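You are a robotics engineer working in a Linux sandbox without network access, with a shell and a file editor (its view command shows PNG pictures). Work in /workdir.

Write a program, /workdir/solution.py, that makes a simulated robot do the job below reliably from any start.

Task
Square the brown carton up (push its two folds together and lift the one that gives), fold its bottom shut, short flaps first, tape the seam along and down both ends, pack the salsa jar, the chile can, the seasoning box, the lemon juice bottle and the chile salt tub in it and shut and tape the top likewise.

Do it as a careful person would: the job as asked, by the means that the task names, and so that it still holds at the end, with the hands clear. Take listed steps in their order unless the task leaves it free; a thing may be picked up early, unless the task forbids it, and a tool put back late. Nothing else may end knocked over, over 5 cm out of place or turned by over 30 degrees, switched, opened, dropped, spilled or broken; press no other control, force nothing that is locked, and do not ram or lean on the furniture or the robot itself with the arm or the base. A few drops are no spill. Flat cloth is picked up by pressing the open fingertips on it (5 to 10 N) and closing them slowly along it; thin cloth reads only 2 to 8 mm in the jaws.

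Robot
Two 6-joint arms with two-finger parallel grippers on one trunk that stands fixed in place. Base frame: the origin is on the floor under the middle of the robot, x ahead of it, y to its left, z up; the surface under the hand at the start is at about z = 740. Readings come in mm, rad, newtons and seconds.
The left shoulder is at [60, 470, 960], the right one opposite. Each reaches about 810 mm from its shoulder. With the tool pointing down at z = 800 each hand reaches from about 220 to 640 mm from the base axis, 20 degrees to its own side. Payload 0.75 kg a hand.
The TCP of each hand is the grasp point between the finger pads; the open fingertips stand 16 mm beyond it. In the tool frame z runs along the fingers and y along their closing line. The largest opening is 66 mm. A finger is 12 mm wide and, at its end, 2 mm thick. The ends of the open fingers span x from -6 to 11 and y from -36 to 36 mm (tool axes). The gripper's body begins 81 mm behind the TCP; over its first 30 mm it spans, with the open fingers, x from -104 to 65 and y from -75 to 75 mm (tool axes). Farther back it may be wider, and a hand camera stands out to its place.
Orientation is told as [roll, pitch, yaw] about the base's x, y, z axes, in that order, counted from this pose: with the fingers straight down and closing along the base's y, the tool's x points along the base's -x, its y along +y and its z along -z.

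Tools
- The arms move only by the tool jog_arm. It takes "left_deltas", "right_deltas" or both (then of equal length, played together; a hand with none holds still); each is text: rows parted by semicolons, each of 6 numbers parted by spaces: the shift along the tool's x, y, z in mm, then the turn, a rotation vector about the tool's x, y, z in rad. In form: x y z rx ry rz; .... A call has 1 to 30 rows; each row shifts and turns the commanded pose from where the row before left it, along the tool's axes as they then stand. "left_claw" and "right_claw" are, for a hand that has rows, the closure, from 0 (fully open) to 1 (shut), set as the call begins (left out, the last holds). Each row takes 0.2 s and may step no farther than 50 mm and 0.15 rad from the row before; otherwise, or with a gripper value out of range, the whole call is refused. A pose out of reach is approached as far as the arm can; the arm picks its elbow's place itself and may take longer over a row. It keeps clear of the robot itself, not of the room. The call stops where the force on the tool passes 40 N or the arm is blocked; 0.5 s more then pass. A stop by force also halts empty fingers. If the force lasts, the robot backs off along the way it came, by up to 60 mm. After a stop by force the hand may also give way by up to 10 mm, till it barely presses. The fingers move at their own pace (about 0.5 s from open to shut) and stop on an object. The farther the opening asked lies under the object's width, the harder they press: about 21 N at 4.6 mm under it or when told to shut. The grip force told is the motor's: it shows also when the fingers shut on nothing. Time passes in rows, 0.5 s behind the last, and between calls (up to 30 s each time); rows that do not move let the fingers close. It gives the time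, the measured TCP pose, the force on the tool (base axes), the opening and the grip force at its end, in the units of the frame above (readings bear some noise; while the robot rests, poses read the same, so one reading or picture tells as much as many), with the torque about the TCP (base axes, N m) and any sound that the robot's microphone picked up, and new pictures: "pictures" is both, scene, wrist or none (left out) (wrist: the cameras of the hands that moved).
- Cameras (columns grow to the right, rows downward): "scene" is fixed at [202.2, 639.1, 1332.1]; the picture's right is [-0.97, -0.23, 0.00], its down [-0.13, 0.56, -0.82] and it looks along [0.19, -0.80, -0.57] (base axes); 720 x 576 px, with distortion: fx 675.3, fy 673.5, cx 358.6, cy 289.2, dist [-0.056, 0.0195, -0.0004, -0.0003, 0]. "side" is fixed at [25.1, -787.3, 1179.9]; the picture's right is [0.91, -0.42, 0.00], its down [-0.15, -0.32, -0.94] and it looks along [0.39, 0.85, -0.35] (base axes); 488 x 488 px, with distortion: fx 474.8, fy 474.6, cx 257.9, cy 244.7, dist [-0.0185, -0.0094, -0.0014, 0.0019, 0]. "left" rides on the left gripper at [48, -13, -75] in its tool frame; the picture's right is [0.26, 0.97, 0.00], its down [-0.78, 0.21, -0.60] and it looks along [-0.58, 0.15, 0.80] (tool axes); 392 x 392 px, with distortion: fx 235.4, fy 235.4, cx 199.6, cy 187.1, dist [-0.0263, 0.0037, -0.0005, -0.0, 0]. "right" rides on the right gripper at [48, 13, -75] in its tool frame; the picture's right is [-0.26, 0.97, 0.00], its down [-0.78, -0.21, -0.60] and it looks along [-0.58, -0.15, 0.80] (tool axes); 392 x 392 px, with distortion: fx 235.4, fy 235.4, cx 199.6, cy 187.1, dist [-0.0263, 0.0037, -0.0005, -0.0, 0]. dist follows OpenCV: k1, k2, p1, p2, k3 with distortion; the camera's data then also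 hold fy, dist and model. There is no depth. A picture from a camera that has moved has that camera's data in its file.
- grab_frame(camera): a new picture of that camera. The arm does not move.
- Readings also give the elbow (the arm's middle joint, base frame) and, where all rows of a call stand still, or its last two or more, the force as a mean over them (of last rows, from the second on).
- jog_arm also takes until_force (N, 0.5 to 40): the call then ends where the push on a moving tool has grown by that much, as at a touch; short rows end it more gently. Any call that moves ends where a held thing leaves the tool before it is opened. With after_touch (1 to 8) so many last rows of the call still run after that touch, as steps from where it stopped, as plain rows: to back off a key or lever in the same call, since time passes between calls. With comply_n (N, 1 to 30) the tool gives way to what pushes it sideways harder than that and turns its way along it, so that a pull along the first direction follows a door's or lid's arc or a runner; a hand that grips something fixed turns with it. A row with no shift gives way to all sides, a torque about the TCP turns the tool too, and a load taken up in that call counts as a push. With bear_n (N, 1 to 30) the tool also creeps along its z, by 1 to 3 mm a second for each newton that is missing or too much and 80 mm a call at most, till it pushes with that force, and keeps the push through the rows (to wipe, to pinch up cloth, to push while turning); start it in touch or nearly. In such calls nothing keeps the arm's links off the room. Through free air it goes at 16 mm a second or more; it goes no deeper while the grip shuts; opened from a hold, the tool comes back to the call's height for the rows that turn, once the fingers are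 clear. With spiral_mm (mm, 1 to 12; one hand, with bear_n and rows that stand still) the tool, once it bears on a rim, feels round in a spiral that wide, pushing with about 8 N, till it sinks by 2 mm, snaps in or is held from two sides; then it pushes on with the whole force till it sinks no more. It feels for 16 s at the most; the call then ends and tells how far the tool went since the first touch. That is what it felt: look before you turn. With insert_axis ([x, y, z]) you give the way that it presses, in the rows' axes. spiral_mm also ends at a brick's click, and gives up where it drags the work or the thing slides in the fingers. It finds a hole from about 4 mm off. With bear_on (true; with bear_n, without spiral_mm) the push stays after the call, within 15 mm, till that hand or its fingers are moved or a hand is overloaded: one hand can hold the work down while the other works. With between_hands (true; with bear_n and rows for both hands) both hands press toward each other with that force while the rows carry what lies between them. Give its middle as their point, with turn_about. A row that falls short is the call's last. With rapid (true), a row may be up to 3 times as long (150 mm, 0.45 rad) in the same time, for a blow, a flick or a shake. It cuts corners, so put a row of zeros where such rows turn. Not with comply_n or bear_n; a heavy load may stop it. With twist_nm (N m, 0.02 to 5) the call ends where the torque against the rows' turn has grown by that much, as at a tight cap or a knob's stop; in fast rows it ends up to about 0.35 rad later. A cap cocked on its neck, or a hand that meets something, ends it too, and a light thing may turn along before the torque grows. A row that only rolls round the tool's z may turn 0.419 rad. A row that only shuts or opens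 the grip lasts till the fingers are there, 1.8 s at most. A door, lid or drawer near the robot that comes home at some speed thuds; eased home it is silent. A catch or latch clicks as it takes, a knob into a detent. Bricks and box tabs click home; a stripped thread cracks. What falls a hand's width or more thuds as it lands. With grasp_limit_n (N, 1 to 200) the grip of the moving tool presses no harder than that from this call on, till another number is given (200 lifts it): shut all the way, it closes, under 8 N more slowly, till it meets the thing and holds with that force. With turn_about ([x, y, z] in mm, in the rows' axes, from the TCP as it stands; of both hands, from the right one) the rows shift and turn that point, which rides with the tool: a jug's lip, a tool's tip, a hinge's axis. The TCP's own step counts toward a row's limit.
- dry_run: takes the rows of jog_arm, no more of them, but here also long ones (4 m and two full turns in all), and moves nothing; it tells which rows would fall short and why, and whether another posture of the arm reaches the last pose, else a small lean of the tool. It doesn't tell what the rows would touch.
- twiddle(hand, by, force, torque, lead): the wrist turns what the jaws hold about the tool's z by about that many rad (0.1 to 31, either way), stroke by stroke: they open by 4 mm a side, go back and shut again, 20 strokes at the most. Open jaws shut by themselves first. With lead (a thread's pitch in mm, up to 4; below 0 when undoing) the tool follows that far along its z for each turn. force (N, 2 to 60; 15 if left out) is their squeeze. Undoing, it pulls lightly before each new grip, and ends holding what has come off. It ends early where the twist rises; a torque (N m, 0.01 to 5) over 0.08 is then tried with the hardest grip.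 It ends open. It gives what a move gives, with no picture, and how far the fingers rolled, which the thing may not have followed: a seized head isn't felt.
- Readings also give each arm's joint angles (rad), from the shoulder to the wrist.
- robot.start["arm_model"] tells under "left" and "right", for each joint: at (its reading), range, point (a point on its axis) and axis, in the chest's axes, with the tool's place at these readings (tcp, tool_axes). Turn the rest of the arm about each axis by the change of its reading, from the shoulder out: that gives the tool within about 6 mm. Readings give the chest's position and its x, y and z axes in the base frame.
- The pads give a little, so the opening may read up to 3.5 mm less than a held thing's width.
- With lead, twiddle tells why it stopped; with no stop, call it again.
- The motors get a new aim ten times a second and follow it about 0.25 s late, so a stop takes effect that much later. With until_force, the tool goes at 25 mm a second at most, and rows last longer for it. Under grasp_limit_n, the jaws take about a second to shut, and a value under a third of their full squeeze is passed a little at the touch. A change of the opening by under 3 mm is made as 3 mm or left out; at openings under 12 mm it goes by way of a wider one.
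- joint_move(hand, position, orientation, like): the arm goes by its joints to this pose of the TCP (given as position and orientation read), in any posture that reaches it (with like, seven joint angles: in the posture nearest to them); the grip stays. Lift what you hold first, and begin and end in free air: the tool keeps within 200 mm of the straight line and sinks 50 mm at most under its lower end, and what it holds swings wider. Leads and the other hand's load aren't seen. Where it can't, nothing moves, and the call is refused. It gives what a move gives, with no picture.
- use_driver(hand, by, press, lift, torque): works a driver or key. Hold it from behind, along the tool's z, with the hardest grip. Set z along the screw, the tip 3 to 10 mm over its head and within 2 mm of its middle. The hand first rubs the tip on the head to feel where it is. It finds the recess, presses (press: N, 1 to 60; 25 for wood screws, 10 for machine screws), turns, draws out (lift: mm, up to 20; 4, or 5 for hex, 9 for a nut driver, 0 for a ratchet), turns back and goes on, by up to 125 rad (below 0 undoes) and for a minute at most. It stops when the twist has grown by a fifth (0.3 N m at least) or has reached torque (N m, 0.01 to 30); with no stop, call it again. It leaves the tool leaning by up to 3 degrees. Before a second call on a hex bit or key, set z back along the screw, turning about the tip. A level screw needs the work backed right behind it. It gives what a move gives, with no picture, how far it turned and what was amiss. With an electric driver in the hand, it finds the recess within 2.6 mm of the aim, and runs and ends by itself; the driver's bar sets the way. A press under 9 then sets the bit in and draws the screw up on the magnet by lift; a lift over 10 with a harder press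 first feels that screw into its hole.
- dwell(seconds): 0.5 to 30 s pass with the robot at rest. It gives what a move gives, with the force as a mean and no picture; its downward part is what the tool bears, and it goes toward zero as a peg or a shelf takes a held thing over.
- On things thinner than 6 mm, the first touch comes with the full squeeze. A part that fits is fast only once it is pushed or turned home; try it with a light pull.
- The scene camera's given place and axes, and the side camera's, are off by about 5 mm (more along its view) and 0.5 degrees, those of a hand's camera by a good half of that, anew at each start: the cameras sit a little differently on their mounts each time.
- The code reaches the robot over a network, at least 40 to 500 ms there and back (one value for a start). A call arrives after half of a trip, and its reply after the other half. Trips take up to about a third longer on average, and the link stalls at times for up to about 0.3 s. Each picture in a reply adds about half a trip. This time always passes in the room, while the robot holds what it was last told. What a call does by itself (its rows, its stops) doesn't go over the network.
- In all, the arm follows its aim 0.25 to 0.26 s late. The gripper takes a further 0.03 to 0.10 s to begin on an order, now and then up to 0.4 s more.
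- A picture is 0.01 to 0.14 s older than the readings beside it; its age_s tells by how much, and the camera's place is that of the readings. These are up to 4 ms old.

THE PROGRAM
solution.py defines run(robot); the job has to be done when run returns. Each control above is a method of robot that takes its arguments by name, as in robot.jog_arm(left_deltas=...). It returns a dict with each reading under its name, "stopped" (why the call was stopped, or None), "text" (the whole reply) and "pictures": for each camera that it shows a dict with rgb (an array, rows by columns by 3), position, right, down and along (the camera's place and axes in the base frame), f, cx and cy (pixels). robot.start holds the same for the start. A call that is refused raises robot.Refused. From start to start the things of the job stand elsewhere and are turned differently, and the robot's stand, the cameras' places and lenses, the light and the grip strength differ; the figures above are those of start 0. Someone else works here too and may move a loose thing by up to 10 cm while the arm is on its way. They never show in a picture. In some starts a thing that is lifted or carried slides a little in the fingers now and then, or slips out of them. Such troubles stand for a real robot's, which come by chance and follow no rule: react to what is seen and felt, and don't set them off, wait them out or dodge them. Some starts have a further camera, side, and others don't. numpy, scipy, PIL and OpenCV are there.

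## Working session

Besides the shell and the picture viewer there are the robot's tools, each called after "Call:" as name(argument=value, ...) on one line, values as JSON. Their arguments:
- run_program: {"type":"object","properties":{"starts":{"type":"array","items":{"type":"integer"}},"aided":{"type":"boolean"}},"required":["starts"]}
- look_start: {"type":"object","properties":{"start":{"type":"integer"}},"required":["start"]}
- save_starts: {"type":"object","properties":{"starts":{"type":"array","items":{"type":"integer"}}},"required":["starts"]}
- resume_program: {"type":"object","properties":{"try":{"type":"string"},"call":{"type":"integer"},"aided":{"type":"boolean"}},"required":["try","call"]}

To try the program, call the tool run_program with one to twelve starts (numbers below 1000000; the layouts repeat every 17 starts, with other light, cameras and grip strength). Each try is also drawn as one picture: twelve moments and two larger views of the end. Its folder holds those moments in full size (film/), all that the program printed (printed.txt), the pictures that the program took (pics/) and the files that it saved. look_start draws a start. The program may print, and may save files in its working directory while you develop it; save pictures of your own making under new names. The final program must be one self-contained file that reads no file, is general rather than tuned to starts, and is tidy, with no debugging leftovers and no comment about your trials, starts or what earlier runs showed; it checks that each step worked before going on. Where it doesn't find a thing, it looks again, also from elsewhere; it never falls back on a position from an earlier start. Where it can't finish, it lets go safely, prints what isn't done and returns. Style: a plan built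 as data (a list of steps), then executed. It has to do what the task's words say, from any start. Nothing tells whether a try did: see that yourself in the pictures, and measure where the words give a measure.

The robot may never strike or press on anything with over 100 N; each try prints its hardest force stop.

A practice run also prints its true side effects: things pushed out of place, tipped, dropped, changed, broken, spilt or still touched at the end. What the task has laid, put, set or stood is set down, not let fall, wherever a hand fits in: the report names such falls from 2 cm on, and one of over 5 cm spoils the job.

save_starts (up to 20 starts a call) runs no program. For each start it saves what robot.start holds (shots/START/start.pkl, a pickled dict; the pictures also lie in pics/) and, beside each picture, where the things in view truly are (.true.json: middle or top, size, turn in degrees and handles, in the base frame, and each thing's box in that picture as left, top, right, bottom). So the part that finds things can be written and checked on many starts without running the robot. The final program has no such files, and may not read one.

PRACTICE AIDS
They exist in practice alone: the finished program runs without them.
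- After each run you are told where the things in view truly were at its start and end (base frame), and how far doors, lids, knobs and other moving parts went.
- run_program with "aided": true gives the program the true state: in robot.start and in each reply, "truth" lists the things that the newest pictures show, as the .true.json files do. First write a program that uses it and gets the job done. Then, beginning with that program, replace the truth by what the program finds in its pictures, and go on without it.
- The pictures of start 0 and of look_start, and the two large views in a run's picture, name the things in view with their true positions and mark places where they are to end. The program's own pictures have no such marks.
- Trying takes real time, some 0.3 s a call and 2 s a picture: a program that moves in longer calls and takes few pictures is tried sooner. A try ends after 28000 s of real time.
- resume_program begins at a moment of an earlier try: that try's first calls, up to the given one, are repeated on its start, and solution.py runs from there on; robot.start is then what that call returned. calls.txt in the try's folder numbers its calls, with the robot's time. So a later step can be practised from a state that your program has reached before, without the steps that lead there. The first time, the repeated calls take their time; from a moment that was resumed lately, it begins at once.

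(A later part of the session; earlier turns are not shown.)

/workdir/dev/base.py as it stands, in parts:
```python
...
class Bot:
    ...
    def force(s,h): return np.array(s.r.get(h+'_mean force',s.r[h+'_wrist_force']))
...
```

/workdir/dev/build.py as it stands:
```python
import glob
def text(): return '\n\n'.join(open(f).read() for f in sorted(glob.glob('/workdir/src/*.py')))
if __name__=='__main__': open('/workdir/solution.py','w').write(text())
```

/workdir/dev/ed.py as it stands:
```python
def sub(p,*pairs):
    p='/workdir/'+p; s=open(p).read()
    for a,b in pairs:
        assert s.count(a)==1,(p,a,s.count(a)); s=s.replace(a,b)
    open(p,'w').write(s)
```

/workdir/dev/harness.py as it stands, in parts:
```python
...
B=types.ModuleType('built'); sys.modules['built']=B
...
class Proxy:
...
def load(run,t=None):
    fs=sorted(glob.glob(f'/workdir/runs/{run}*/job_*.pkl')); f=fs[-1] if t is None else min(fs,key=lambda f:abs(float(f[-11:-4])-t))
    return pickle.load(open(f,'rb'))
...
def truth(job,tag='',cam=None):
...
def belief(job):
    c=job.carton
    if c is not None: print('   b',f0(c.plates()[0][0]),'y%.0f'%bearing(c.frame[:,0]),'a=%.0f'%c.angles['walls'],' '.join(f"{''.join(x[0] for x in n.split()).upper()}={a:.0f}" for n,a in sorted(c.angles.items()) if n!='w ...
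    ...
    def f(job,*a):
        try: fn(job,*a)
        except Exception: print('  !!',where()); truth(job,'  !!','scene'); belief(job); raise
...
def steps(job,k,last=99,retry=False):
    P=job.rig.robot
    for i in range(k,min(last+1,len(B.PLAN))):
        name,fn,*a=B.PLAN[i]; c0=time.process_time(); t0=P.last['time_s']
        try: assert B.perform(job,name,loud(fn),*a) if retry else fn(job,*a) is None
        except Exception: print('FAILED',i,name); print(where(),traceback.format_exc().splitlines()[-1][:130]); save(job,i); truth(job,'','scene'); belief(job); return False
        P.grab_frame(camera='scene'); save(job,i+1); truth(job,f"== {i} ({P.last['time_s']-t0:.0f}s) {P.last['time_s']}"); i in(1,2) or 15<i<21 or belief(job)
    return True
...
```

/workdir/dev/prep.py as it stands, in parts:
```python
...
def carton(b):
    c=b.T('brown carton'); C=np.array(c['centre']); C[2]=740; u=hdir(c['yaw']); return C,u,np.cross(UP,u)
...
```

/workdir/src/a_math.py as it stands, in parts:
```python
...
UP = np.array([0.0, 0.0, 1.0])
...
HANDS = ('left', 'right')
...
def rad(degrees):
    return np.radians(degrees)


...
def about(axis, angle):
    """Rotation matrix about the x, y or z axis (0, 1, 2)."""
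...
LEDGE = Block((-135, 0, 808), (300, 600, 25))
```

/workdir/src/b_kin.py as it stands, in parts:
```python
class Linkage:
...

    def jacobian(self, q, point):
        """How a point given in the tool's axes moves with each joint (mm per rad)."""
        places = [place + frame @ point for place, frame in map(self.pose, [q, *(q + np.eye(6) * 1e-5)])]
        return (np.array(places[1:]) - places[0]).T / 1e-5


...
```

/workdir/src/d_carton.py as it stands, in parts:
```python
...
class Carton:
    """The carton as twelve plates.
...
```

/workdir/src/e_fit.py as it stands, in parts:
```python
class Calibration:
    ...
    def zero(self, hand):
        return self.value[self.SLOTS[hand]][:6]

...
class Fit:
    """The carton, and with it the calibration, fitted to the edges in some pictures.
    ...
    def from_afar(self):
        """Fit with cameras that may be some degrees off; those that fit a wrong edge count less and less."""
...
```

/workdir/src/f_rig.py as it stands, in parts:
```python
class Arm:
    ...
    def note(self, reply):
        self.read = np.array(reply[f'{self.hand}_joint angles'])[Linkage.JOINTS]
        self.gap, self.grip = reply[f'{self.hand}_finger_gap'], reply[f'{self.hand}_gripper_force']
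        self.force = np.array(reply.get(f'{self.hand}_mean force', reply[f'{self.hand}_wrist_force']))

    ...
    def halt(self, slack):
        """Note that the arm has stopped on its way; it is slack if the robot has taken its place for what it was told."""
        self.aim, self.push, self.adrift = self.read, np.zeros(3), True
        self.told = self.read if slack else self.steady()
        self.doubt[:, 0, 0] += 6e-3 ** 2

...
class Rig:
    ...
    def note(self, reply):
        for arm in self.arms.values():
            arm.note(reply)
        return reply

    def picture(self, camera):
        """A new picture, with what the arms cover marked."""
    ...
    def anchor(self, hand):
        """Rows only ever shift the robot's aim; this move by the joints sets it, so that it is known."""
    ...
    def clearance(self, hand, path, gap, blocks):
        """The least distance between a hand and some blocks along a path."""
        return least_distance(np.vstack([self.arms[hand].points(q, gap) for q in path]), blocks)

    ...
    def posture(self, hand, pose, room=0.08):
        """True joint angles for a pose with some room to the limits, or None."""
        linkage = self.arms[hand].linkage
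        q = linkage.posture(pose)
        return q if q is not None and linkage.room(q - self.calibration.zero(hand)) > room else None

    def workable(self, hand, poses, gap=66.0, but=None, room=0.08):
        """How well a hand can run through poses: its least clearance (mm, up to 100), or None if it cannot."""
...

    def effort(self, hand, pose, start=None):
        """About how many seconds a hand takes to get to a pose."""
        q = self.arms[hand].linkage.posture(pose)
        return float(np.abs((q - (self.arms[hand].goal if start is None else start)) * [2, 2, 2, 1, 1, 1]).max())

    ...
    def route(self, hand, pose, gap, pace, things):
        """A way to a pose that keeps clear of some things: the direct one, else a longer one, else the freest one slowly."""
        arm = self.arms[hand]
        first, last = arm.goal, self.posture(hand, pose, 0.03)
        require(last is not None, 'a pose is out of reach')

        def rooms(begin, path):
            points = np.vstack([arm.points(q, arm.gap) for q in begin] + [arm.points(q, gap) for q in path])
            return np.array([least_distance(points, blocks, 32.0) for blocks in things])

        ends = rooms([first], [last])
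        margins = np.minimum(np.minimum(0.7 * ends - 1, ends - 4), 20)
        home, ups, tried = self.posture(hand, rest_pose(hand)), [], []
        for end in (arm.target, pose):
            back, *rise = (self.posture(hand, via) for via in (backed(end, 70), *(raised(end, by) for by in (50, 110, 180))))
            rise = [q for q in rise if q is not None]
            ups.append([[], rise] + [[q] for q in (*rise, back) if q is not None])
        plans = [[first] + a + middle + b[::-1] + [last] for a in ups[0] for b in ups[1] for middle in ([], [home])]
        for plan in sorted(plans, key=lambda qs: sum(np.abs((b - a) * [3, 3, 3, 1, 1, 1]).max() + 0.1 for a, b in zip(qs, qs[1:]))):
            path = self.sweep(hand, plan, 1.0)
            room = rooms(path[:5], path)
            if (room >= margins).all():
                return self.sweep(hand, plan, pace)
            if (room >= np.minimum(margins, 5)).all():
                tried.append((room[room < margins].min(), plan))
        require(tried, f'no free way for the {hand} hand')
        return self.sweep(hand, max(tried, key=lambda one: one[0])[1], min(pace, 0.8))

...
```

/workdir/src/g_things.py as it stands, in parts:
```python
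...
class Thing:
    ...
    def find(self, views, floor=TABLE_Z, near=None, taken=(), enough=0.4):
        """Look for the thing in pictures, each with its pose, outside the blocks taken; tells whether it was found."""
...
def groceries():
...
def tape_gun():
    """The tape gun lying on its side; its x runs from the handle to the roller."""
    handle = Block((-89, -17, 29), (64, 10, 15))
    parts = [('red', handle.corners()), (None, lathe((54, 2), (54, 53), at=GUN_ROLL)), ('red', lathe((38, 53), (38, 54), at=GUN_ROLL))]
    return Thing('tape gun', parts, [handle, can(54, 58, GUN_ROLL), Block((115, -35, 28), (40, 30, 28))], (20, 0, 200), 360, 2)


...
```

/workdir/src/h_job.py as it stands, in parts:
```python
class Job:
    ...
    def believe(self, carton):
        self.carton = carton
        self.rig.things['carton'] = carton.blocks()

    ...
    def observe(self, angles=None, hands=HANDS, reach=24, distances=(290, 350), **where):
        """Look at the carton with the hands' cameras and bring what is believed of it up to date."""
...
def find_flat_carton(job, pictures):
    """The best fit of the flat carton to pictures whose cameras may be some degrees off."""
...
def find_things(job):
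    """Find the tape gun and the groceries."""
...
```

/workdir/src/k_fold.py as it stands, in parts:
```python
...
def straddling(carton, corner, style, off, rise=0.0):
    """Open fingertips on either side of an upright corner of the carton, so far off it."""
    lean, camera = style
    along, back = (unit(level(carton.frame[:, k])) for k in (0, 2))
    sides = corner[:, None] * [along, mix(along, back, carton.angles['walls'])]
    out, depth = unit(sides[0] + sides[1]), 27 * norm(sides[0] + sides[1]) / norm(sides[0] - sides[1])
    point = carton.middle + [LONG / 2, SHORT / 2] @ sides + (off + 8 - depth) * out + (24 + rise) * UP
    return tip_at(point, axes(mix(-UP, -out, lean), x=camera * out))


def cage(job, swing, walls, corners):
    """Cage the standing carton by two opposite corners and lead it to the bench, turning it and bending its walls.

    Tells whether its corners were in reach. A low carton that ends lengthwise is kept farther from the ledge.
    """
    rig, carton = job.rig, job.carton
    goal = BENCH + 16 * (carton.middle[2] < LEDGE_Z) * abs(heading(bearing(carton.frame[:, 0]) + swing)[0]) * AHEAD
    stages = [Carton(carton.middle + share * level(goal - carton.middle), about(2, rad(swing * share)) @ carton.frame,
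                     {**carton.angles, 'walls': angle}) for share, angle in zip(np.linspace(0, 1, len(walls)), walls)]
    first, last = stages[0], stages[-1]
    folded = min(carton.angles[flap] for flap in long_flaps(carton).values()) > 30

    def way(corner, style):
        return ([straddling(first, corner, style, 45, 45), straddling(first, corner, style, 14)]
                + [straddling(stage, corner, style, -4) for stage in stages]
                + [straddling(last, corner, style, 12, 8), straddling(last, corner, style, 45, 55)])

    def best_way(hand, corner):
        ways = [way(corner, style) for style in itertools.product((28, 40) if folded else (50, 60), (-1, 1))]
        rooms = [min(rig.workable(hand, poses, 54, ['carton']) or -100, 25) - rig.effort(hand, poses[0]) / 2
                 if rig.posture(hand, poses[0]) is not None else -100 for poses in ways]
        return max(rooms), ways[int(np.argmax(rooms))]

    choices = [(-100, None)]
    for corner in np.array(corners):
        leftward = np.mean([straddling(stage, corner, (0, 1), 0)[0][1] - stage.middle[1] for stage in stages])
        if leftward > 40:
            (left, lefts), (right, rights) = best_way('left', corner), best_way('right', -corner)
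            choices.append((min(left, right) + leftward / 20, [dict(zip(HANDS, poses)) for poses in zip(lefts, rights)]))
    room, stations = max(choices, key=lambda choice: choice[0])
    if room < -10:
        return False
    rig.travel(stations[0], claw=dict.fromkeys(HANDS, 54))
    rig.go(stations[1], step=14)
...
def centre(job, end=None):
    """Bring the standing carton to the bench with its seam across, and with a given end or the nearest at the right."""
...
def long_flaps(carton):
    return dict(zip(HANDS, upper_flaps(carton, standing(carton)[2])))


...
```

```bash
cd /workdir && cat > /tmp/e.py <<'EOF'
exec(open('/workdir/dev/ed.py').read())
sub('src/k_fold.py',
('''    """Open fingertips on either side of an upright corner of the carton, so far off it."""
    lean, camera = style
''','''    """Open fingertips on either side of an upright corner of the carton, so far off it.

    The style tells the hand's lean, whether its camera is outward, and the height over the carton's middle.
    """
    lean, camera, height = style
'''),
('(24 + rise) * UP','(height + rise) * UP'),
('''    folded = min(carton.angles[flap] for flap in long_flaps(carton).values()) > 30
''','''    folded = min(carton.angles[flap] for flap in long_flaps(carton).values()) > 30
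    merits = {(lean, camera, 24): 25 for lean in ((28, 40) if folded else (50, 60)) for camera in (-1, 1)}
    merits.update({(30 if folded else 41, camera, 37): 9 for camera in (-1, 1)})
'''),
('''straddling(first, corner, style, 14)]''','''straddling(first, corner, style, 14, 7)]'''),
('''    def best_way(hand, corner):
        ways = [way(corner, style) for style in itertools.product((28, 40) if folded else (50, 60), (-1, 1))]
        rooms = [min(rig.workable(hand, poses, 54, ['carton']) or -100, 25) - rig.effort(hand, poses[0]) / 2
                 if rig.posture(hand, poses[0]) is not None else -100 for poses in ways]
        return max(rooms), ways[int(np.argmax(rooms))]
''','''    def best_way(hand, corner):
        found = [(-100, [])]
        for style, merit in merits.items():
            poses = way(corner, style)
            room = rig.workable(hand, poses, 54, ['carton'])
            if room is not None:
                room = min(room, rig.guard_room(hand, poses, 54))
                found.append((min(room, merit) + min(room, 25) / 5 - rig.effort(hand, poses[0]) / 2, poses))
        return max(found, key=lambda one: one[0])
'''),
('(0, 1), 0)[0][1]','(0, 1, 0), 0)[0][1]'))
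sub('src/f_rig.py',
('''    def effort(self, hand, pose, start=None):''','''    def guard_room(self, hand, poses, gap):
        """How far a hand keeps from the ledge in some poses as the robot reads them; it goes no nearer than about 5 mm."""
        readings = [self.arms[hand].linkage.posture(pose) - self.calibration.zero(hand) for pose in poses]
        return self.clearance(hand, readings, gap, [LEDGE])

    def effort(self, hand, pose, start=None):'''),
('''            rise = [q for q in rise if q is not None]
''','''            rise = [arm.linkage.eased(q) for q in rise if q is not None]
'''))
sub('src/b_kin.py',
('''    def jacobian(self, q, point):''','''    def eased(self, q):
        """Much the same posture with the elbow well bent: a stretched arm reads its friction as a great force."""
        return q + max(0.8 - q[2], 0) * np.array([0, -0.5, 1, 0, -0.5, 0])

    def jacobian(self, q, point):'''))
EOF
python3 /tmp/e.py; grep -n "straddling(" src/*.py | cut -c1-170
cat > dev/cagetest.py <<'EOF'
import sys; sys.path.insert(0,'/workdir/dev')
from harness import *
import re
src=open('/workdir/src/k_fold.py').read()
def test(run,t):
    job,k,T=load(run,t); rig=job.rig; c0=job.carton; rec=[]
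    rig.travel=lambda *s,**k:rec.extend(s); rig.go=lambda *s,**k:rec.extend(s)
    o=[]
    for x,sw in ((270,0),(287,0),(300,0),(287,10),(292,90),(310,90)):
        if sw==90 and k not in (12,25): continue
        c=Carton(np.array([x,-3,c0.middle[2]]),about(2,rad(-sw*(sw<50)))@c0.frame,c0.angles); job.believe(c); rec.clear()
        ok=B.cage(job,sw,[89]*7,list(itertools.product((-1,1),repeat=2)))
        s=f'{x},{sw}:'
        if ok:
            for h in HANDS:
                P=[r[h] for r in rec]; s+=f" {np.degrees(np.arccos(-P[0][1][2,2])):.0f}{'+' if P[0][1][2,0]<0 else '-'}h{(P[3][0]+16*P[3][1][:,2])[2]-c.middle[2]:.0f}/{rig.guard_room(h,P,54):.0f}"
        o.append(s)
    print(run,k,' | '.join(o))
for run in ('121_start13','125_start21','125_start20','119_start12'):
    fs=sorted(glob.glob(f'/workdir/runs/{run}/job_*.pkl'))
    for i in (11,15,22,23,24): test(run,float(fs[i][-11:-4]))
EOF
timeout 500 python3 dev/cagetest.py
```

```text
src/k_fold.py:57:def straddling(carton, corner, style, off, rise=0.0):
src/k_fold.py:85:        return ([straddling(first, corner, style, 45, 45), straddling(first, corner, style, 14, 7)]
src/k_fold.py:86:                + [straddling(stage, corner, style, -4) for stage in stages]
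src/k_fold.py:87:                + [straddling(last, corner, style, 12, 8), straddling(last, corner, style, 45, 55)])
src/k_fold.py:101:        leftward = np.mean([straddling(stage, corner, (0, 1, 0), 0)[0][1] - stage.middle[1] for stage in stages])
121_start13 13 270,0: 28+h24/58 28+h24/100 | 287,0: 28+h24/66 28+h24/100 | 300,0: 28+h24/74 28+h24/100 | 287,10: 28+h24/75 28+h24/100
121_start13 17 270,0: 41-h37/100 41+h37/7 | 287,0: 41+h37/17 50+h24/100 | 300,0: 41+h37/19 50+h24/100 | 287,10: 41+h37/21 50+h24/100
121_start13 24 270,0: 30-h37/100 30+h37/9 | 287,0: 30-h37/100 30+h37/20 | 300,0: 30-h37/100 30+h37/28 | 287,10: 30-h37/100 30+h37/12
121_start13 25 270,0: 30-h37/100 30+h37/9 | 287,0: 30-h37/100 30-h37/20 | 300,0: 30-h37/100 30-h37/28 | 287,10: 30-h37/100 30-h37/12 | 292,90: 30+h37/28 30+h37/23 | 310,90: 30+h37/28 30+h37/34
121_start13 26 270,0: 30-h37/100 30-h37/11 | 287,0: 30-h37/100 30-h37/21 | 300,0: 30-h37/100 30-h37/30 | 287,10: 30-h37/100 30-h37/13
125_start21 13 270,0: 28+h24/61 28+h24/100 | 287,0: 28+h24/70 28+h24/100 | 300,0: 28+h24/77 28+h24/100 | 287,10: 28+h24/80 28+h24/100
125_start21 17 270,0: 41-h37/100 41+h37/8 | 287,0: 41-h37/100 41+h37/16 | 300,0: 41-h37/100 41+h37/20 | 287,10: 41-h37/100 41+h37/10
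125_start21 24 270,0: 30-h37/100 30+h37/10 | 287,0: 30-h37/100 30+h37/20 | 300,0: 30-h37/100 30+h37/28 | 287,10: 30-h37/100 30+h37/11
125_start21 25 270,0: 30-h37/100 30-h37/10 | 287,0: 30-h37/100 30-h37/20 | 300,0: 30-h37/100 30-h37/28 | 287,10: 30-h37/100 30+h37/12 | 292,90: 30+h37/34 30+h37/23 | 310,90: 30+h37/34 30+h37/34
125_start21 26 270,0: 30-h37/100 30-h37/9 | 287,0: 30-h37/100 30-h37/19 | 300,0: 30-h37/100 30-h37/27 | 287,10: 30-h37/100 30-h37/11
125_start20 13 270,0: 28+h24/56 28+h24/100 | 287,0: 28+h24/65 28+h24/100 | 300,0: 28+h24/71 28+h24/100 | 287,10: 28+h24/74 28+h24/100
125_start20 17 270,0: 60-h24/100 41+h37/13 | 287,0: 50-h24/100 41+h37/20 | 300,0: 50-h24/100 41+h37/20 | 287,10: 50-h24/100 41+h37/15
125_start20 24 270,0: 30-h37/100 30+h37/14 | 287,0: 28-h24/100 30+h37/24 | 300,0: 28-h24/100 30+h37/32 | 287,10: 28-h24/100 30+h37/17
125_start20 25 270,0: 30-h37/100 30+h37/16 | 287,0: 30+h37/16 30+h37/100 | 300,0: 30+h37/24 30-h37/100 | 287,10: 30+h37/28 30+h37/100 | 292,90: 30+h37/21 28+h24/20 | 310,90: 30+h37/21 30+h37/40
125_start20 26 270,0: 30-h37/100 30-h37/14 | 287,0: 28-h24/100 30-h37/24 | 300,0: 28-h24/100 30-h37/31 | 287,10: 28-h24/100 30-h37/16
119_start12 13 270,0: 28+h24/57 28+h24/100 | 287,0: 28+h24/66 28+h24/100 | 300,0: 28+h24/72 28+h24/100 | 287,10: 28+h24/73 28+h24/100
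119_start12 17 270,0: 41-h37/100 41+h37/14 | 287,0: 41+h37/10 50+h24/100 | 300,0: 41+h37/15 50+h24/100 | 287,10: 41+h37/15 50+h24/100
119_start12 24 270,0: 30-h37/100 30+h37/13 | 287,0: 30-h37/100 30+h37/23 | 300,0: 30-h37/100 30+h37/31 | 287,10: 30-h37/100 30+h37/16
119_start12 25 270,0: 30-h37/100 30+h37/15 | 287,0: 30-h37/100 30+h37/25 | 300,0: 30-h37/100 30+h37/33 | 287,10: 30-h37/100 30+h37/17 | 292,90: 30+h37/20 28+h24/19 | 310,90: 30+h37/20 30+h37/39
119_start12 25 270,0: 30+h37/-3 28-h24/100 | 287,0: 30+h37/3 40-h24/100 | 300,0: 30+h37/11 40-h24/100 | 287,10: 30+h37/11 40-h24/100 | 292,90: 30+h37/49 30+h37/6 | 310,90:
```

```bash
cd /workdir && cat > /tmp/e.py <<'EOF'
exec(open('/workdir/dev/ed.py').read())
sub('src/k_fold.py',
('''    merits = {(lean, camera, 24): 25 for lean in ((28, 40) if folded else (50, 60)) for camera in (-1, 1)}
    merits.update({(30 if folded else 41, camera, 37): 9 for camera in (-1, 1)})
''','''    holds = ((28, 24), (40, 24), (30, 37)) if folded else ((50, 24), (60, 24), (41, 37))
'''),
('''        found = [(-100, [])]
        for style, merit in merits.items():
            poses = way(corner, style)
            room = rig.workable(hand, poses, 54, ['carton'])
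            if room is not None:
                room = min(room, rig.guard_room(hand, poses, 54))
                found.append((min(room, merit) + min(room, 25) / 5 - rig.effort(hand, poses[0]) / 2, poses))
        return max(found, key=lambda one: one[0])
''','''        """The way with the most room; the high hold serves only where the ledge is too near for the others."""
        found = [(-100, 0, -100, [])]
        for (lean, height), camera in itertools.product(holds, (-1, 1)):
            poses = way(corner, (lean, camera, height))
            room = rig.workable(hand, poses, 54, ['carton'])
            if room is not None:
                guard = rig.guard_room(hand, poses, 54)
                found.append((min(guard, 10), -height, min(room, guard, 25) - rig.effort(hand, poses[0]) / 2, poses))
        return max(found, key=lambda one: one[:3])[2:]
'''))
EOF
python3 /tmp/e.py; timeout 500 python3 dev/cagetest.py
```

```text
121_start13 13 270,0: 28+h24/58 28+h24/100 | 287,0: 28+h24/66 28+h24/100 | 300,0: 28+h24/74 28+h24/100 | 287,10: 28+h24/75 28+h24/100
121_start13 17 270,0: 41+h37/10 50+h24/100 | 287,0: 41+h37/17 50+h24/100 | 300,0: 41+h37/19 50+h24/100 | 287,10: 41+h37/21 50+h24/100
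121_start13 24 270,0: 30+h37/15 28-h24/100 | 287,0: 28+h24/16 28-h24/100 | 300,0: 40-h24/100 28+h24/19 | 287,10: 28-h24/100 30+h37/12
121_start13 25 270,0: 30+h37/15 28-h24/100 | 287,0: 28+h24/16 28-h24/100 | 300,0: 40-h24/100 28-h24/19 | 287,10: 28-h24/100 30-h37/12 | 292,90: 28+h24/19 28+h24/14 | 310,90: 28+h24/19 28+h24/25
121_start13 26 270,0: 30+h37/14 28+h24/100 | 287,0: 28+h24/14 28+h24/100 | 300,0: 40-h24/100 28-h24/21 | 287,10: 40+h24/13 28+h24/100
125_start21 13 270,0: 28+h24/61 28+h24/100 | 287,0: 28+h24/70 28+h24/100 | 300,0: 28+h24/77 28+h24/100 | 287,10: 28+h24/80 28+h24/100
125_start21 17 270,0: 50-h24/100 41+h37/8 | 287,0: 50-h24/100 41+h37/16 | 300,0: 50-h24/100 41+h37/20 | 287,10: 50-h24/100 41+h37/10
125_start21 24 270,0: 28+h24/10 28-h24/100 | 287,0: 28+h24/21 28-h24/100 | 300,0: 40+h24/11 28-h24/100 | 287,10: 28+h24/34 28-h24/100
125_start21 25 270,0: 30+h37/19 28-h24/100 | 287,0: 28+h24/21 28-h24/100 | 300,0: 40+h24/10 28-h24/100 | 287,10: 28+h24/34 28-h24/100 | 292,90: 28+h24/25 28+h24/14 | 310,90: 28+h24/25 28+h24/25
125_start21 26 270,0: 28+h24/11 28+h24/100 | 287,0: 28+h24/23 28+h24/100 | 300,0: 40+h24/12 28+h24/100 | 287,10: 28+h24/36 28+h24/100
125_start20 13 270,0: 28+h24/56 28+h24/100 | 287,0: 28+h24/65 28+h24/100 | 300,0: 28+h24/71 28+h24/100 | 287,10: 28+h24/74 28+h24/100
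125_start20 17 270,0: 60-h24/100 41+h37/13 | 287,0: 50-h24/100 41+h37/20 | 300,0: 50-h24/100 41+h37/20 | 287,10: 50-h24/100 41+h37/15
125_start20 24 270,0: 28-h24/100 30+h37/14 | 287,0: 28-h24/100 28+h24/15 | 300,0: 28-h24/100 28+h24/23 | 287,10: 28-h24/100 30+h37/17
125_start20 25 270,0: 28-h24/100 30+h37/16 | 287,0: 28-h24/100 28-h24/17 | 300,0: 28-h24/100 28-h24/25 | 287,10: 28-h24/100 30-h37/19 | 292,90: 28+h24/12 28+h24/20 | 310,90: 28+h24/12 28+h24/31
125_start20 26 270,0: 28-h24/100 30-h37/14 | 287,0: 28-h24/100 28-h24/14 | 300,0: 28-h24/100 28-h24/22 | 287,10: 28-h24/100 30-h37/16
119_start12 13 270,0: 28+h24/57 28+h24/100 | 287,0: 28+h24/66 28+h24/100 | 300,0: 28+h24/72 28+h24/100 | 287,10: 28+h24/73 28+h24/100
119_start12 17 270,0: 41+h37/3 50+h24/100 | 287,0: 41+h37/10 50+h24/100 | 300,0: 41+h37/15 50+h24/100 | 287,10: 41+h37/15 50+h24/100
119_start12 24 270,0: 30+h37/8 28-h24/100 | 287,0: 30+h37/18 28-h24/100 | 300,0: 28+h24/16 40-h24/100 | 287,10: 28+h24/18 40-h24/100
119_start12 25 270,0: 30+h37/7 28-h24/100 | 287,0: 30+h37/16 28-h24/100 | 300,0: 28+h24/14 40-h24/100 | 287,10: 28+h24/16 40-h24/100 | 292,90: 28+h24/10 28+h24/19 | 310,90: 28+h24/10 28+h24/30
119_start12 25 270,0: 30+h37/-3 28-h24/100 | 287,0: 30+h37/3 40-h24/100 | 300,0: 30+h37/11 40-h24/100 | 287,10: 30+h37/11 40-h24/100 | 292,90: 28+h24/42 30+h37/6 | 310,90:
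```

```bash
cd /workdir && cat > solution.py <<'EOF'
import sys; sys.path.insert(0,'/workdir/dev')
from harness import *
def run(robot):
    P=Proxy(robot); job,k,P.T=load('121_start13',869.4)
    job.rig.robot=P; job.rig.note(robot.start); job.strip_unchecked=False
    for h,a in job.arms.items(): a.halt(False); job.rig.anchor(h)
    job.observe(); belief(job); truth(job,'','scene')
    centre(job); belief(job); truth(job,'','scene')
    steps(job,23,23)
EOF
```

```text
(no output)
```

Call:
resume_program(try="131_start47", call=458, aided=true)

```text
start 47: the program ran to its end; ended at 876 s after 44 calls; force stops 0; side effects: none; picture: runs/133_start47/film.png
truly, at the start (base frame, mm): brown carton middle [293.0, 91.0, 742.0], turned -96.0 degrees; salsa jar middle [285.0, 310.0, 778.0], turned 124.0 degrees; brown carton inside top [246.0, 96.0, 813.0], turned -96.0 degrees; chile can middle [414.0, 347.0, 770.0], turned -179.0 degrees; seasoning box middle [489.0, 265.0, 779.0], turned 150.0 degrees; lemon juice bottle middle [494.0, 31.0, 782.0], turned -63.0 degrees; chile salt tub middle [511.0, -116.0, 781.0], turned -100.0 degrees; brown carton back wall middle [278.0, -48.0, 751.0], turned to 178.0 degrees (shut 90.0, open 0.0); brown carton back top flap middle [366.0, -58.0, 751.0], turned to 0.0 degrees (shut 90.0, open 0.0); brown carton right wall middle [274.0, -83.0, 744.0], turned to 2.0 degrees (shut 90.0, open 0.0); brown carton back bottom flap middle [189.0, -38.0, 751.0], turned to 0.0 degrees (shut 90.0, open 0.0); brown carton left wall middle [297.0, 126.0, 748.0], turned to 2.0 degrees (shut 90.0, open 0.0); brown carton right top flap middle [358.0, -92.0, 744.0], turned to -0.0 degrees (shut 90.0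, open 0.0); brown carton front top flap middle [381.0, 82.0, 742.0], turned to 0.0 degrees (shut 90.0, open 0.0); brown carton right bottom flap middle [189.0, -74.0, 744.0], turned to -0.0 degrees (shut 90.0, open 0.0); brown carton front bottom flap middle [204.0, 101.0, 742.0], turned to 0.0 degrees (shut 90.0, open 0.0)
truly, at the end (base frame, mm): brown carton middle [247.0, 1.0, 795.0], turned 87.0 degrees; salsa jar middle [363.0, 43.0, 785.0], turned -10.0 degrees; chile can middle [356.0, -50.0, 777.0], turned -42.0 degrees; seasoning box middle [296.0, 1.0, 783.0], turned 176.0 degrees; brown carton front top flap middle [272.0, -1.0, 874.0], turned to 43.6 degrees (shut 90.0, open 0.0); brown carton right top flap middle [323.0, 69.0, 846.0], turned to 87.4 degrees (shut 90.0, open 0.0); brown carton left top flap middle [314.0, -73.0, 846.0], turned to 86.9 degrees (shut 90.0, open 0.0); brown carton back top flap middle [363.0, -4.0, 871.0], turned to 50.6 degrees (shut 90.0, open 0.0); brown carton right wall middle [325.0, 104.0, 795.0], turned to 89.1 degrees (shut 90.0, open 0.0); brown carton left wall middle [313.0, -109.0, 795.0], turned to 89.1 degrees (shut 90.0, open 0.0); brown carton back wall middle [391.0, -5.0, 795.0], turned to 90.9 degrees (shut 90.0, open 0.0); brown carton back bottom flap middle [355.0, -3.0, 742.0], turned to 90.1 degrees (shut 90.0, open 0.0); red tape gun middle [357.0, -230.0, 769.0], turned 6.0 degrees
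truly, parts that move: brown carton back wall turns from 90 (shut) to 0 (open) degrees: 178 at the start, 90.9 to 178 on the way, 90.9 at the end; brown carton back top flap turns from 90 (shut) to 0 (open) degrees: 0 at the start, 0 to 90 on the way, 50.6 at the end; brown carton right wall turns from 90 (shut) to 0 (open) degrees: 2 at the start, 2 to 89.1 on the way, 89.1 at the end; brown carton back bottom flap turns from 90 (shut) to 0 (open) degrees: 0 at the start, 0 to 90.2 on the way, 90.1 at the end; brown carton left wall turns from 90 (shut) to 0 (open) degrees: 2 at the start, 2 to 89.1 on the way, 89.1 at the end; brown carton right top flap turns from 90 (shut) to 0 (open) degrees: -0 at the start, -0 to 89.7 on the way, 87.4 at the end; brown carton front top flap turns from 90 (shut) to 0 (open) degrees: 0 at the start, 0 to 89.9 on the way, 43.6 at the end; brown carton right bottom flap turns from 90 (shut) to 0 (open) degrees: -0 at the start, -0 to 89.8 on the way, 89.7 at the end
   b 216,-3,797 y88 a=88 BT=43 LT=85 RT=86
 t=825 C 218,-2,795 y88 t90 a=89 BT=43 LT=85 RT=87 jar 333,43,785 can 328,-51,777 box 266,0,783 bottle 255,58,789 tub 253,-62,788
   b 235,-7,797 y90 a=88 BT=43 LT=85 RT=86
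 t=838 C 239,-4,795 y90 t90 a=89 BT=42 LT=85 RT=87 jar 352,46,785 can 351,-48,777 box 288,0,783 bottle 274,58,789 tub 277,-62,788
== 23 (37s) 875.5 t=876 C 247,1,795 y87 t90 a=89 BT=51 FT=44 LT=87 RT=87 jar 363,43,785 can 356,-50,777 box 296,1,783
   b 241,-0,797 y86 a=88 BT=49 FT=44 LT=85 RT=86
```

```bash
cd /workdir && python3 dev/build.py && cp solution.py dev/built_v5.py && python3 -m pyflakes solution.py 2>&1 | head; free -g; nproc; cat /sys/fs/cgroup/memory.max 2>/dev/null; df -h /workdir | tail -1; diff dev/built_v4.py dev/built_v5.py | grep -c '^>'
```

```text
python3.13: No module named pyflakes
               total        used        free      shared  buff/cache   available
Mem:               3           0           3           0           0           3
Swap:              0           0           0
2
/dev/vda        252G  5.0G   77G   7% /
28
```

```bash
cd /workdir && cat > /tmp/mem.py <<'EOF'
import sys; sys.path.insert(0,'/workdir/dev')
from harness import *
m=lambda t:print(t,resource.getrusage(resource.RUSAGE_SELF).ru_maxrss//1024,'MB %.1f s'%time.process_time())
m('import')
job,k,T=load('125_start21',0); m('load'); print(k,len(job.pictures))
S=pickle.load(open(sorted(glob.glob('/workdir/runs/125_start21/seen_*.pkl'))[0],'rb')); print(len(S)); m('seen')
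job.pictures=job.pictures or S
if job.pictures:
    fit=B.find_flat_carton(job,job.pictures[2:4]+job.pictures[6:7]); m('flat')
    B.find_things(job); m('things')
EOF
timeout 300 python3 /tmp/mem.py; head -20 dev/finds.py
```

```text
import 91 MB 0.5 s
load 91 MB 0.5 s
2 0
0
seen 91 MB 0.5 s
"""find_things on recorded surveys against the truth"""
exec(open('/workdir/dev/fk.py').read())
import json; from PIL import Image
last={}
for d in sorted(glob.glob('/workdir/runs/1[012]*_start*')):
    fs=sorted(glob.glob(d+'/job_*.pkl'))
    if fs and float(fs[0][-11:-4])<70: last[int(d.split('start')[1])]=d,fs[0]
class R:
    last={'time_s':0}; fresh={}
    def grab_frame(s,camera): return {'pictures':{camera:s.d}}
for n,(d,f) in sorted(last.items()):
    job,k,T=pickle.load(open(f,'rb')); L=pickle.load(open(d+'/log.pkl','rb')); fs=[x for x in sorted(glob.glob(d+'/pics/*.png'),key=lambda x:int(x.split('/')[-1].split('_')[0])) if '/000_' not in x]; job.rig.robot=R(); pics=[]
    for name,kw,r in L:
        if r.get('time_s',0)>float(f[-11:-4])-.3 or len(pics)>16: break
        if name=='grab_frame':
            x=fs.pop(0); assert kw['camera'] in x; R.d=dict(json.load(open(x[:-3]+'json')),rgb=np.array(Image.open(x))[...,:3]); pics.append(job.rig.picture(kw['camera']))
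        else: job.rig.note(r)
    views,taken,o=job.views(pics),[],f'{n} {f[14:17]} {len(pics)}'
    for t in [tape_gun(),*groceries()]:
        ok=t.find(views[:8] if 'gun' in t.name else views,taken=taken); tr=[v for m,v in T.items() if m.endswith(t.name)]
```

```bash
cd /workdir && cat > /tmp/mem.py <<'EOF'
import sys; sys.path.insert(0,'/workdir/dev')
from harness import *
m=lambda t:print(t,resource.getrusage(resource.RUSAGE_SELF).ru_maxrss//1024,'MB %.1f s'%time.process_time())
import json; from PIL import Image
d='/workdir/runs/125_start21'; f=sorted(glob.glob(d+'/job_*.pkl'))[0]
class R:
    last={'time_s':0}; fresh={}
    def grab_frame(s,camera): return {'pictures':{camera:s.d}}
job,k,T=pickle.load(open(f,'rb')); L=pickle.load(open(d+'/log.pkl','rb')); fs=[x for x in sorted(glob.glob(d+'/pics/*.png'),key=lambda x:int(x.split('/')[-1].split('_')[0])) if '/000_' not in x]; job.rig.robot=R(); pics=[]
for name,kw,r in L:
    if r.get('time_s',0)>float(f[-11:-4])-.3 or len(pics)>16: break
    if name=='grab_frame':
        x=fs.pop(0); R.d=dict(json.load(open(x[:-3]+'json')),rgb=np.array(Image.open(x))[...,:3]); pics.append(job.rig.picture(kw['camera']))
    else: job.rig.note(r)
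job.pictures=pics; m('pics')
fit=B.find_flat_carton(job,pics[2:4]+pics[6:7]); m('flat')
fit=Fit(job.rig.calibration, job.pictures, fit.carton, {'x': 25, 'y': 25, 'yaw': 5}).from_afar(); m('fit')
views,taken=job.views(pics),[]
for t in [tape_gun(),*groceries()]:
    t.find(views[:8] if 'gun' in t.name else views,taken=taken); m(t.name)
EOF
timeout 300 python3 /tmp/mem.py; sed -n 1,140p src/g_things.py
```

```text
GUN_GRIP, GUN_ROLLER, GUN_ROLL = np.array([-93.8, -16.9, 29.0]), np.array([141.5, -50.5, 29.0]), (36.0, 8.5)


def lathe(*rings, at=(0.0, 0.0)):
    """Points on rings, each given by its radius and height."""
    return np.array([[*at, z] + radius * heading(angle) for radius, z in rings for angle in range(0, 360, 15)])


class Thing:
    """A loose thing: coloured convex parts, blocks to keep clear of, and the width, depth and force of its grip.

    It looks the same after a turn by its period (0 if it is round); the part with the number `mark` gives it away.
    """

    def __init__(self, name, parts, solids, grip, period=0, mark=0):
        self.name, self.parts, self.solids, self.period, self.mark = name, parts, solids, period, mark
        self.grip, self.depth, self.squeeze = grip
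        self.height = max(solid.corners()[:, 2].max() for solid in solids)
        self.foot, self.yaw, self.hold, self.score, self.shown = None, 0.0, None, 0.0, 0.0
        self.upset = np.zeros(3), np.eye(3)

    def tipped(self, place, frame, width, period):
        """The same thing, when a fall has shifted and turned it so; it is then gripped at another width."""
        shape = Thing(f'fallen {self.name}', [(colour, place + points @ frame.T) for colour, points in self.parts],
                      [solid.moved(place, frame) for solid in self.solids], (width, 0, self.squeeze), period)
        shape.upset = place, frame
        return shape

    def fallen(self):
        """The same thing, lying on its side with its top toward its y."""
        half = self.solids[0].half
        return self.tipped(half[1] * UP - half[2] * heading(90), about(0, rad(-90)), 2 * half[1], 90 if self.period else 360)

    def blocks(self, foot=None, yaw=None):
        foot, frame = self.foot if foot is None else foot, about(2, rad(self.yaw if yaw is None else yaw))
        return [solid.moved(foot, frame) for solid in self.solids]

    def match(self, views, foot, yaw, reach, step):
        """The best place within reach of a guess, how well the colours fit there (up to 1) and how much was seen."""
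        offsets = np.arange(-reach, reach + 0.01, step)
        shifts = np.stack(np.meshgrid(offsets, offsets, [0.0], indexing='ij'), -1)[:, :, 0]
        parts = [foot + points @ about(2, rad(yaw)).T for _, points in self.parts]
        middle, total, seen = np.vstack(parts).mean(0), np.zeros(shifts.shape[:2]), 0.0
        for picture, pose, evidence in views:
            pixels, depth = picture.project(np.vstack(parts), pose)
            if depth.min() < 70 or not picture.shows(pixels, depth, 0).any():
                continue
            moves = picture.project(middle + shifts, pose)[0] - picture.project(middle, pose)[0]
            pad = int(min(np.abs(moves).max(), 150)) + 2
            low = np.maximum(np.floor(pixels.min(0)).astype(int) - 1, -pad)
            size = np.minimum(np.ceil(pixels.max(0)).astype(int) + 2, picture.size + pad) - low
            labels = np.zeros(size[::-1] * 2, np.uint8)
            for k, points in sorted(enumerate(parts), key=lambda part: -norm(part[1].mean(0) - pose[0])):
                outline = np.rint(((picture.project(points, pose)[0] - low) * 2 + 0.5) * 16).astype(np.int32)
                cv2.fillConvexPoly(labels, cv2.convexHull(outline), k + 1, shift=4)
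            weight, fits = depth.mean() / picture.focal[0], 0
            for k, colour in ((k, colour) for k, (colour, _) in enumerate(self.parts) if colour):
                mask = cv2.resize((labels == k + 1).astype(np.float32), None, fx=0.5, fy=0.5, interpolation=cv2.INTER_AREA)
                fits = fits + cv2.matchTemplate(cut(evidence[colour], low - pad, size + 2 * pad), mask, cv2.TM_CCORR)
                seen += weight * (mask * cut(evidence['open'], low, size)).sum()
            total += weight * picture.sample(fits, moves + pad)
        best = np.unravel_index(total.argmax(), total.shape)
        return foot + shifts[best], total[best] / (seen + 250), seen

    def refine(self, views, foot, yaw, swing):
        """Place, yaw, score and the amount seen near a guess."""
        mark = level(self.parts[self.mark][1].mean(0))
        for reach, step, turns in ((30, 2.0, np.arange(-swing, swing + 1, 15)), (8, 1.0, (-8, -4, 0, 4, 8)), (3, 0.5, (-2, -1, 0, 1, 2))):
            found = [(*self.match(views, foot + (about(2, rad(yaw)) - about(2, rad(yaw + by))) @ mark, yaw + by, reach, step), yaw + by)
                     for by in (turns if self.period else [0])]
            foot, score, seen, yaw = max(found, key=lambda one: one[1] * one[2] ** 0.5)
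            if score < 0.15:
                break
        return foot, yaw, score, seen

    def guesses(self, views, floor):
        """Places where the colour of the marking part shows."""
        (colour, points), places = self.parts[self.mark], []
        middle = (points.min(0) + points.max(0)) / 2
        for picture, pose, evidence in views:
            mask = cv2.morphologyEx((evidence[colour] > 0.5).astype(np.uint8), cv2.MORPH_CLOSE, np.ones((5, 5), np.uint8))
            _, _, stats, centres = cv2.connectedComponentsWithStats(mask)
            for area, centre in zip(stats[1:, 4], centres[1:]):
                ray = picture.rays(centre, pose)[0]
                distance = (floor + middle[2] - pose[0][2]) / min(ray[2], -0.1)
                place, area = pose[0] + ray * distance - middle, area * (distance / picture.focal[0]) ** 2
                if 200 < area < 14000 and -100 < place[0] < 740 and abs(place[1]) < 480:
                    places.append(level(place) + floor * UP)
        places.sort(key=lambda place: -sum(norm(place - other) < 25 for other in places))
        return [place for k, place in enumerate(places) if all(norm(place - other) > 18 for other in places[:k])][:16]

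    def find(self, views, floor=TABLE_Z, near=None, taken=(), enough=0.4):
        """Look for the thing in pictures, each with its pose, outside the blocks taken; tells whether it was found."""
        colours = {colour for colour, _ in self.parts if colour}
        views = [(picture, pose, {'open': np.float32(picture.blind == 0), **{colour: picture.evidence(colour) for colour in colours}})
                 for picture, pose in views]
        found = [] if near is None else [self.refine(views, near, self.yaw, 0)]
        if not found or found[0][2] < enough + 0.15:
            found += [self.refine(views, place, 0.0, self.period / 2)
                      for place in self.guesses(views, floor) if near is None or norm(place - near) < 150]
        found = [one for one in found if all(block.distance(one[0] + 20 * UP) > 8 for block in taken)]
        foot, yaw, self.score, self.shown = max(found, key=lambda one: (one[2] > enough, one[2] * one[3] ** 0.5), default=(None, 0, 0, 0))
        if self.score > enough:
            self.foot, self.yaw = foot, yaw
        return self.score > enough


def cut(image, low, size):
    """A window of an image, with zeros beyond its borders."""
    return cv2.warpAffine(image, np.float32([[1, 0, -low[0]], [0, 1, -low[1]]]), (int(size[0]), int(size[1])), flags=cv2.INTER_NEAREST)


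def can(radius, height, at=(0.0, 0.0)):
    return Block((*at, height / 2), (radius, radius, height / 2), rounding=radius)


def groceries():
    box = Block((0, 0, 39), (38, 17, 39))
    return [
        Thing('salsa jar', [('red', lathe((26, 1), (28, 6), (28, 56), (25, 66))), ('gold', lathe((25.5, 66), (25.5, 76)))], [can(28, 76)], (56, 9, 18)),
        Thing('chile can', [('green', lathe((27, 1), (27, 59))), ('grey', lathe((27, 59), (27, 60)))], [can(27, 60)], (54, 2, 18)),
        Thing('seasoning box', [('blue', box.corners())], [box], (34, 7, 10), 180),
        Thing('lemon juice bottle', [('yellow', lathe((20, 0), (21, 4), (21, 55), (10, 68))), ('green', lathe((9.5, 68), (9.5, 84)))], [can(21, 84)], (19, -3.5, 14)),
        Thing('chile salt tub', [('orange', lathe((20.5, 0), (20.5, 67))), ('black', lathe((21.5, 67), (21.5, 82)))], [can(21.5, 82)], (43, 6, 11))]


def tape_gun():
    """The tape gun lying on its side; its x runs from the handle to the roller."""
    handle = Block((-89, -17, 29), (64, 10, 15))
    parts = [('red', handle.corners()), (None, lathe((54, 2), (54, 53), at=GUN_ROLL)), ('red', lathe((38, 53), (38, 54), at=GUN_ROLL))]
    return Thing('tape gun', parts, [handle, can(54, 58, GUN_ROLL), Block((115, -35, 28), (40, 30, 28))], (20, 0, 200), 360, 2)


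def on_edge(side, slope):
    """The shift and turn that stand the gun on its roll, the hub to one side and the nose raised by a slope."""
    frame = about(1, rad(-slope)) @ about(0, rad(-90 * side))
    return (56 - 2 * side) * UP - frame @ [*GUN_ROLL, 29], frame


def fallen_guns():Traceback (most recent call last):
  File "/tmp/mem.py", line 13, in <module>
    x=fs.pop(0); R.d=dict(json.load(open(x[:-3]+'json')),rgb=np.array(Image.open(x))[...,:3]); pics.append(job.rig.picture(kw['camera']))
IndexError: pop from empty list
```

```bash
cd /workdir && for d in runs/12[5-8]*; do echo $d $(ls $d/pics 2>/dev/null| wc -l) $(ls $d/job_*.pkl 2>/dev/null | head -1); done; r=$(for d in runs/128*; do [ $(ls $d/pics | wc -l) -gt 50 ] && echo $d; done | head -1); sed -i "s#runs/125_start21#$r#" /tmp/mem.py; timeout 300 python3 /tmp/mem.py; grep -n "^def search" -A32 src/*.py | cut -d- -f3- | cut -c1-200
```

```text
runs/125_start18 0 runs/125_start18/job_00037.7.pkl
runs/125_start19 0 runs/125_start19/job_00036.1.pkl
runs/125_start20 0 runs/125_start20/job_00048.9.pkl
runs/125_start21 0 runs/125_start21/job_00043.6.pkl
runs/126_start34 0
runs/126_start42 0
runs/126_start46 0
runs/126_start48 0
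runs/127_start34 0 runs/127_start34/job_00035.4.pkl
runs/127_start35 0 runs/127_start35/job_00040.3.pkl
runs/127_start36 0 runs/127_start36/job_00040.7.pkl
runs/127_start51 0 runs/127_start51/job_00037.9.pkl
runs/128_start17 0 runs/128_start17/job_00039.9.pkl
runs/128_start34 0 runs/128_start34/job_00034.6.pkl
runs/128_start37 0 runs/128_start37/job_00039.0.pkl
runs/128_start38 0 runs/128_start38/job_00046.0.pkl
src/e_fit.py:134:def search_scores(picture, pose, carton, xs, ys, yaws):
    """How well the carton's edges fit a picture when it is shifted and turned: sums and counts, by yaw, x and y."""
    plates = carton.plates()
    outline = Outline(picture, pose, plates, 22.0, whole=True)
    reach = 0.6 * (xs[1] - xs[0]) * picture.focal[0] / norm(carton.middle - pose[0])
    maps, local = picture.edge_maps(int(np.clip(round(reach), 1, 6))), outline.points(plates) - carton.middle
    shifts = np.array([(x, y, 0) for x in xs for y in ys], np.float32)[:, None]
    sums, counts = [], []
    for yaw in yaws:
        points, along = (v @ about(2, rad(yaw)).T for v in (local, outline.along))
        points = points + carton.middle
        tangent = picture.project(points + along, pose)[0] - picture.project(points, pose)[0]
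        way = np.rint(np.arctan2(tangent[:, 1], tangent[:, 0]) * 8 / np.pi).astype(int) % 8
        pixels, depth = picture.project(points + shifts, pose)
        seen, at = picture.shows(pixels, depth), np.clip(pixels + 0.5, 0, picture.size - 1).astype(int)
        sums.append((maps[way, at[..., 1], at[..., 0]] * seen).sum(1))
        counts.append(seen.sum(1))
    return (np.array(v).reshape(len(yaws), len(xs), len(ys)) for v in (sums, counts))


src/e_fit.py:154:def search(views, carton, reach, swing, step=6.0):
    """The carton moved to where its edges best fit some pictures (each with its pose), and how well they do."""
    xs, ys = (np.arange(-r, r + 0.1, step) for r in np.broadcast_to(reach, 2))
    yaws = np.arange(-swing, swing + 0.1, step / 2)
    sums, counts = np.sum([list(search_scores(*view, carton, xs, ys, yaws)) for view in views], axis=0)
    scores = sums / (counts + 25)
    k, i, j = np.unravel_index(scores.argmax(), scores.shape)
    return carton.changed({'x': xs[i], 'y': ys[j], 'yaw': yaws[k]}), float(scores.max())


def scan(views, carton, name, angles):
    """The carton with one of its angles set to the value whose edges best fit some pictures."""
    def fit(angle):
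        plates, total = carton.set({name: angle}).plates(), 0.0
        for view in views:
            outline = Outline(*view, plates, 14.0)
            if len(outline.pixels):
                moving = outline.index == 4 + FLAPS.index(name) if name in FLAPS else True
                total += ((outline.response(2)[0].max(1) - 0.45) * moving).sum()
        return total
    return carton.set({name: max(angles, key=fit)})ls: cannot access 'runs/128_start17/pics': No such file or directory
ls: cannot access 'runs/128_start34/pics': No such file or directory
ls: cannot access 'runs/128_start37/pics': No such file or directory
ls: cannot access 'runs/128_start38/pics': No such file or directory
Traceback (most recent call last):
  File "/tmp/mem.py", line 5, in <module>
    d='/workdir/'; f=sorted(glob.glob(d+'/job_*.pkl'))[0]
                     ~~~~~~~~~~~~~~~~~~~~~~~~~~~~~~~~~^^^
IndexError: list index out of range
```

```bash
cd /workdir && cmp solution.py dev/built_v5.py && (nohup sh -c 'for i in $(seq 1 60); do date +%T; ps -eo rss,comm --sort=-rss | head -12 | awk "{printf \"%d \", \$1/1024}"; free -m | sed -n 2p; sleep 20; done' > /tmp/memlog.txt 2>&1 &) ; echo started
```

```text
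started
```

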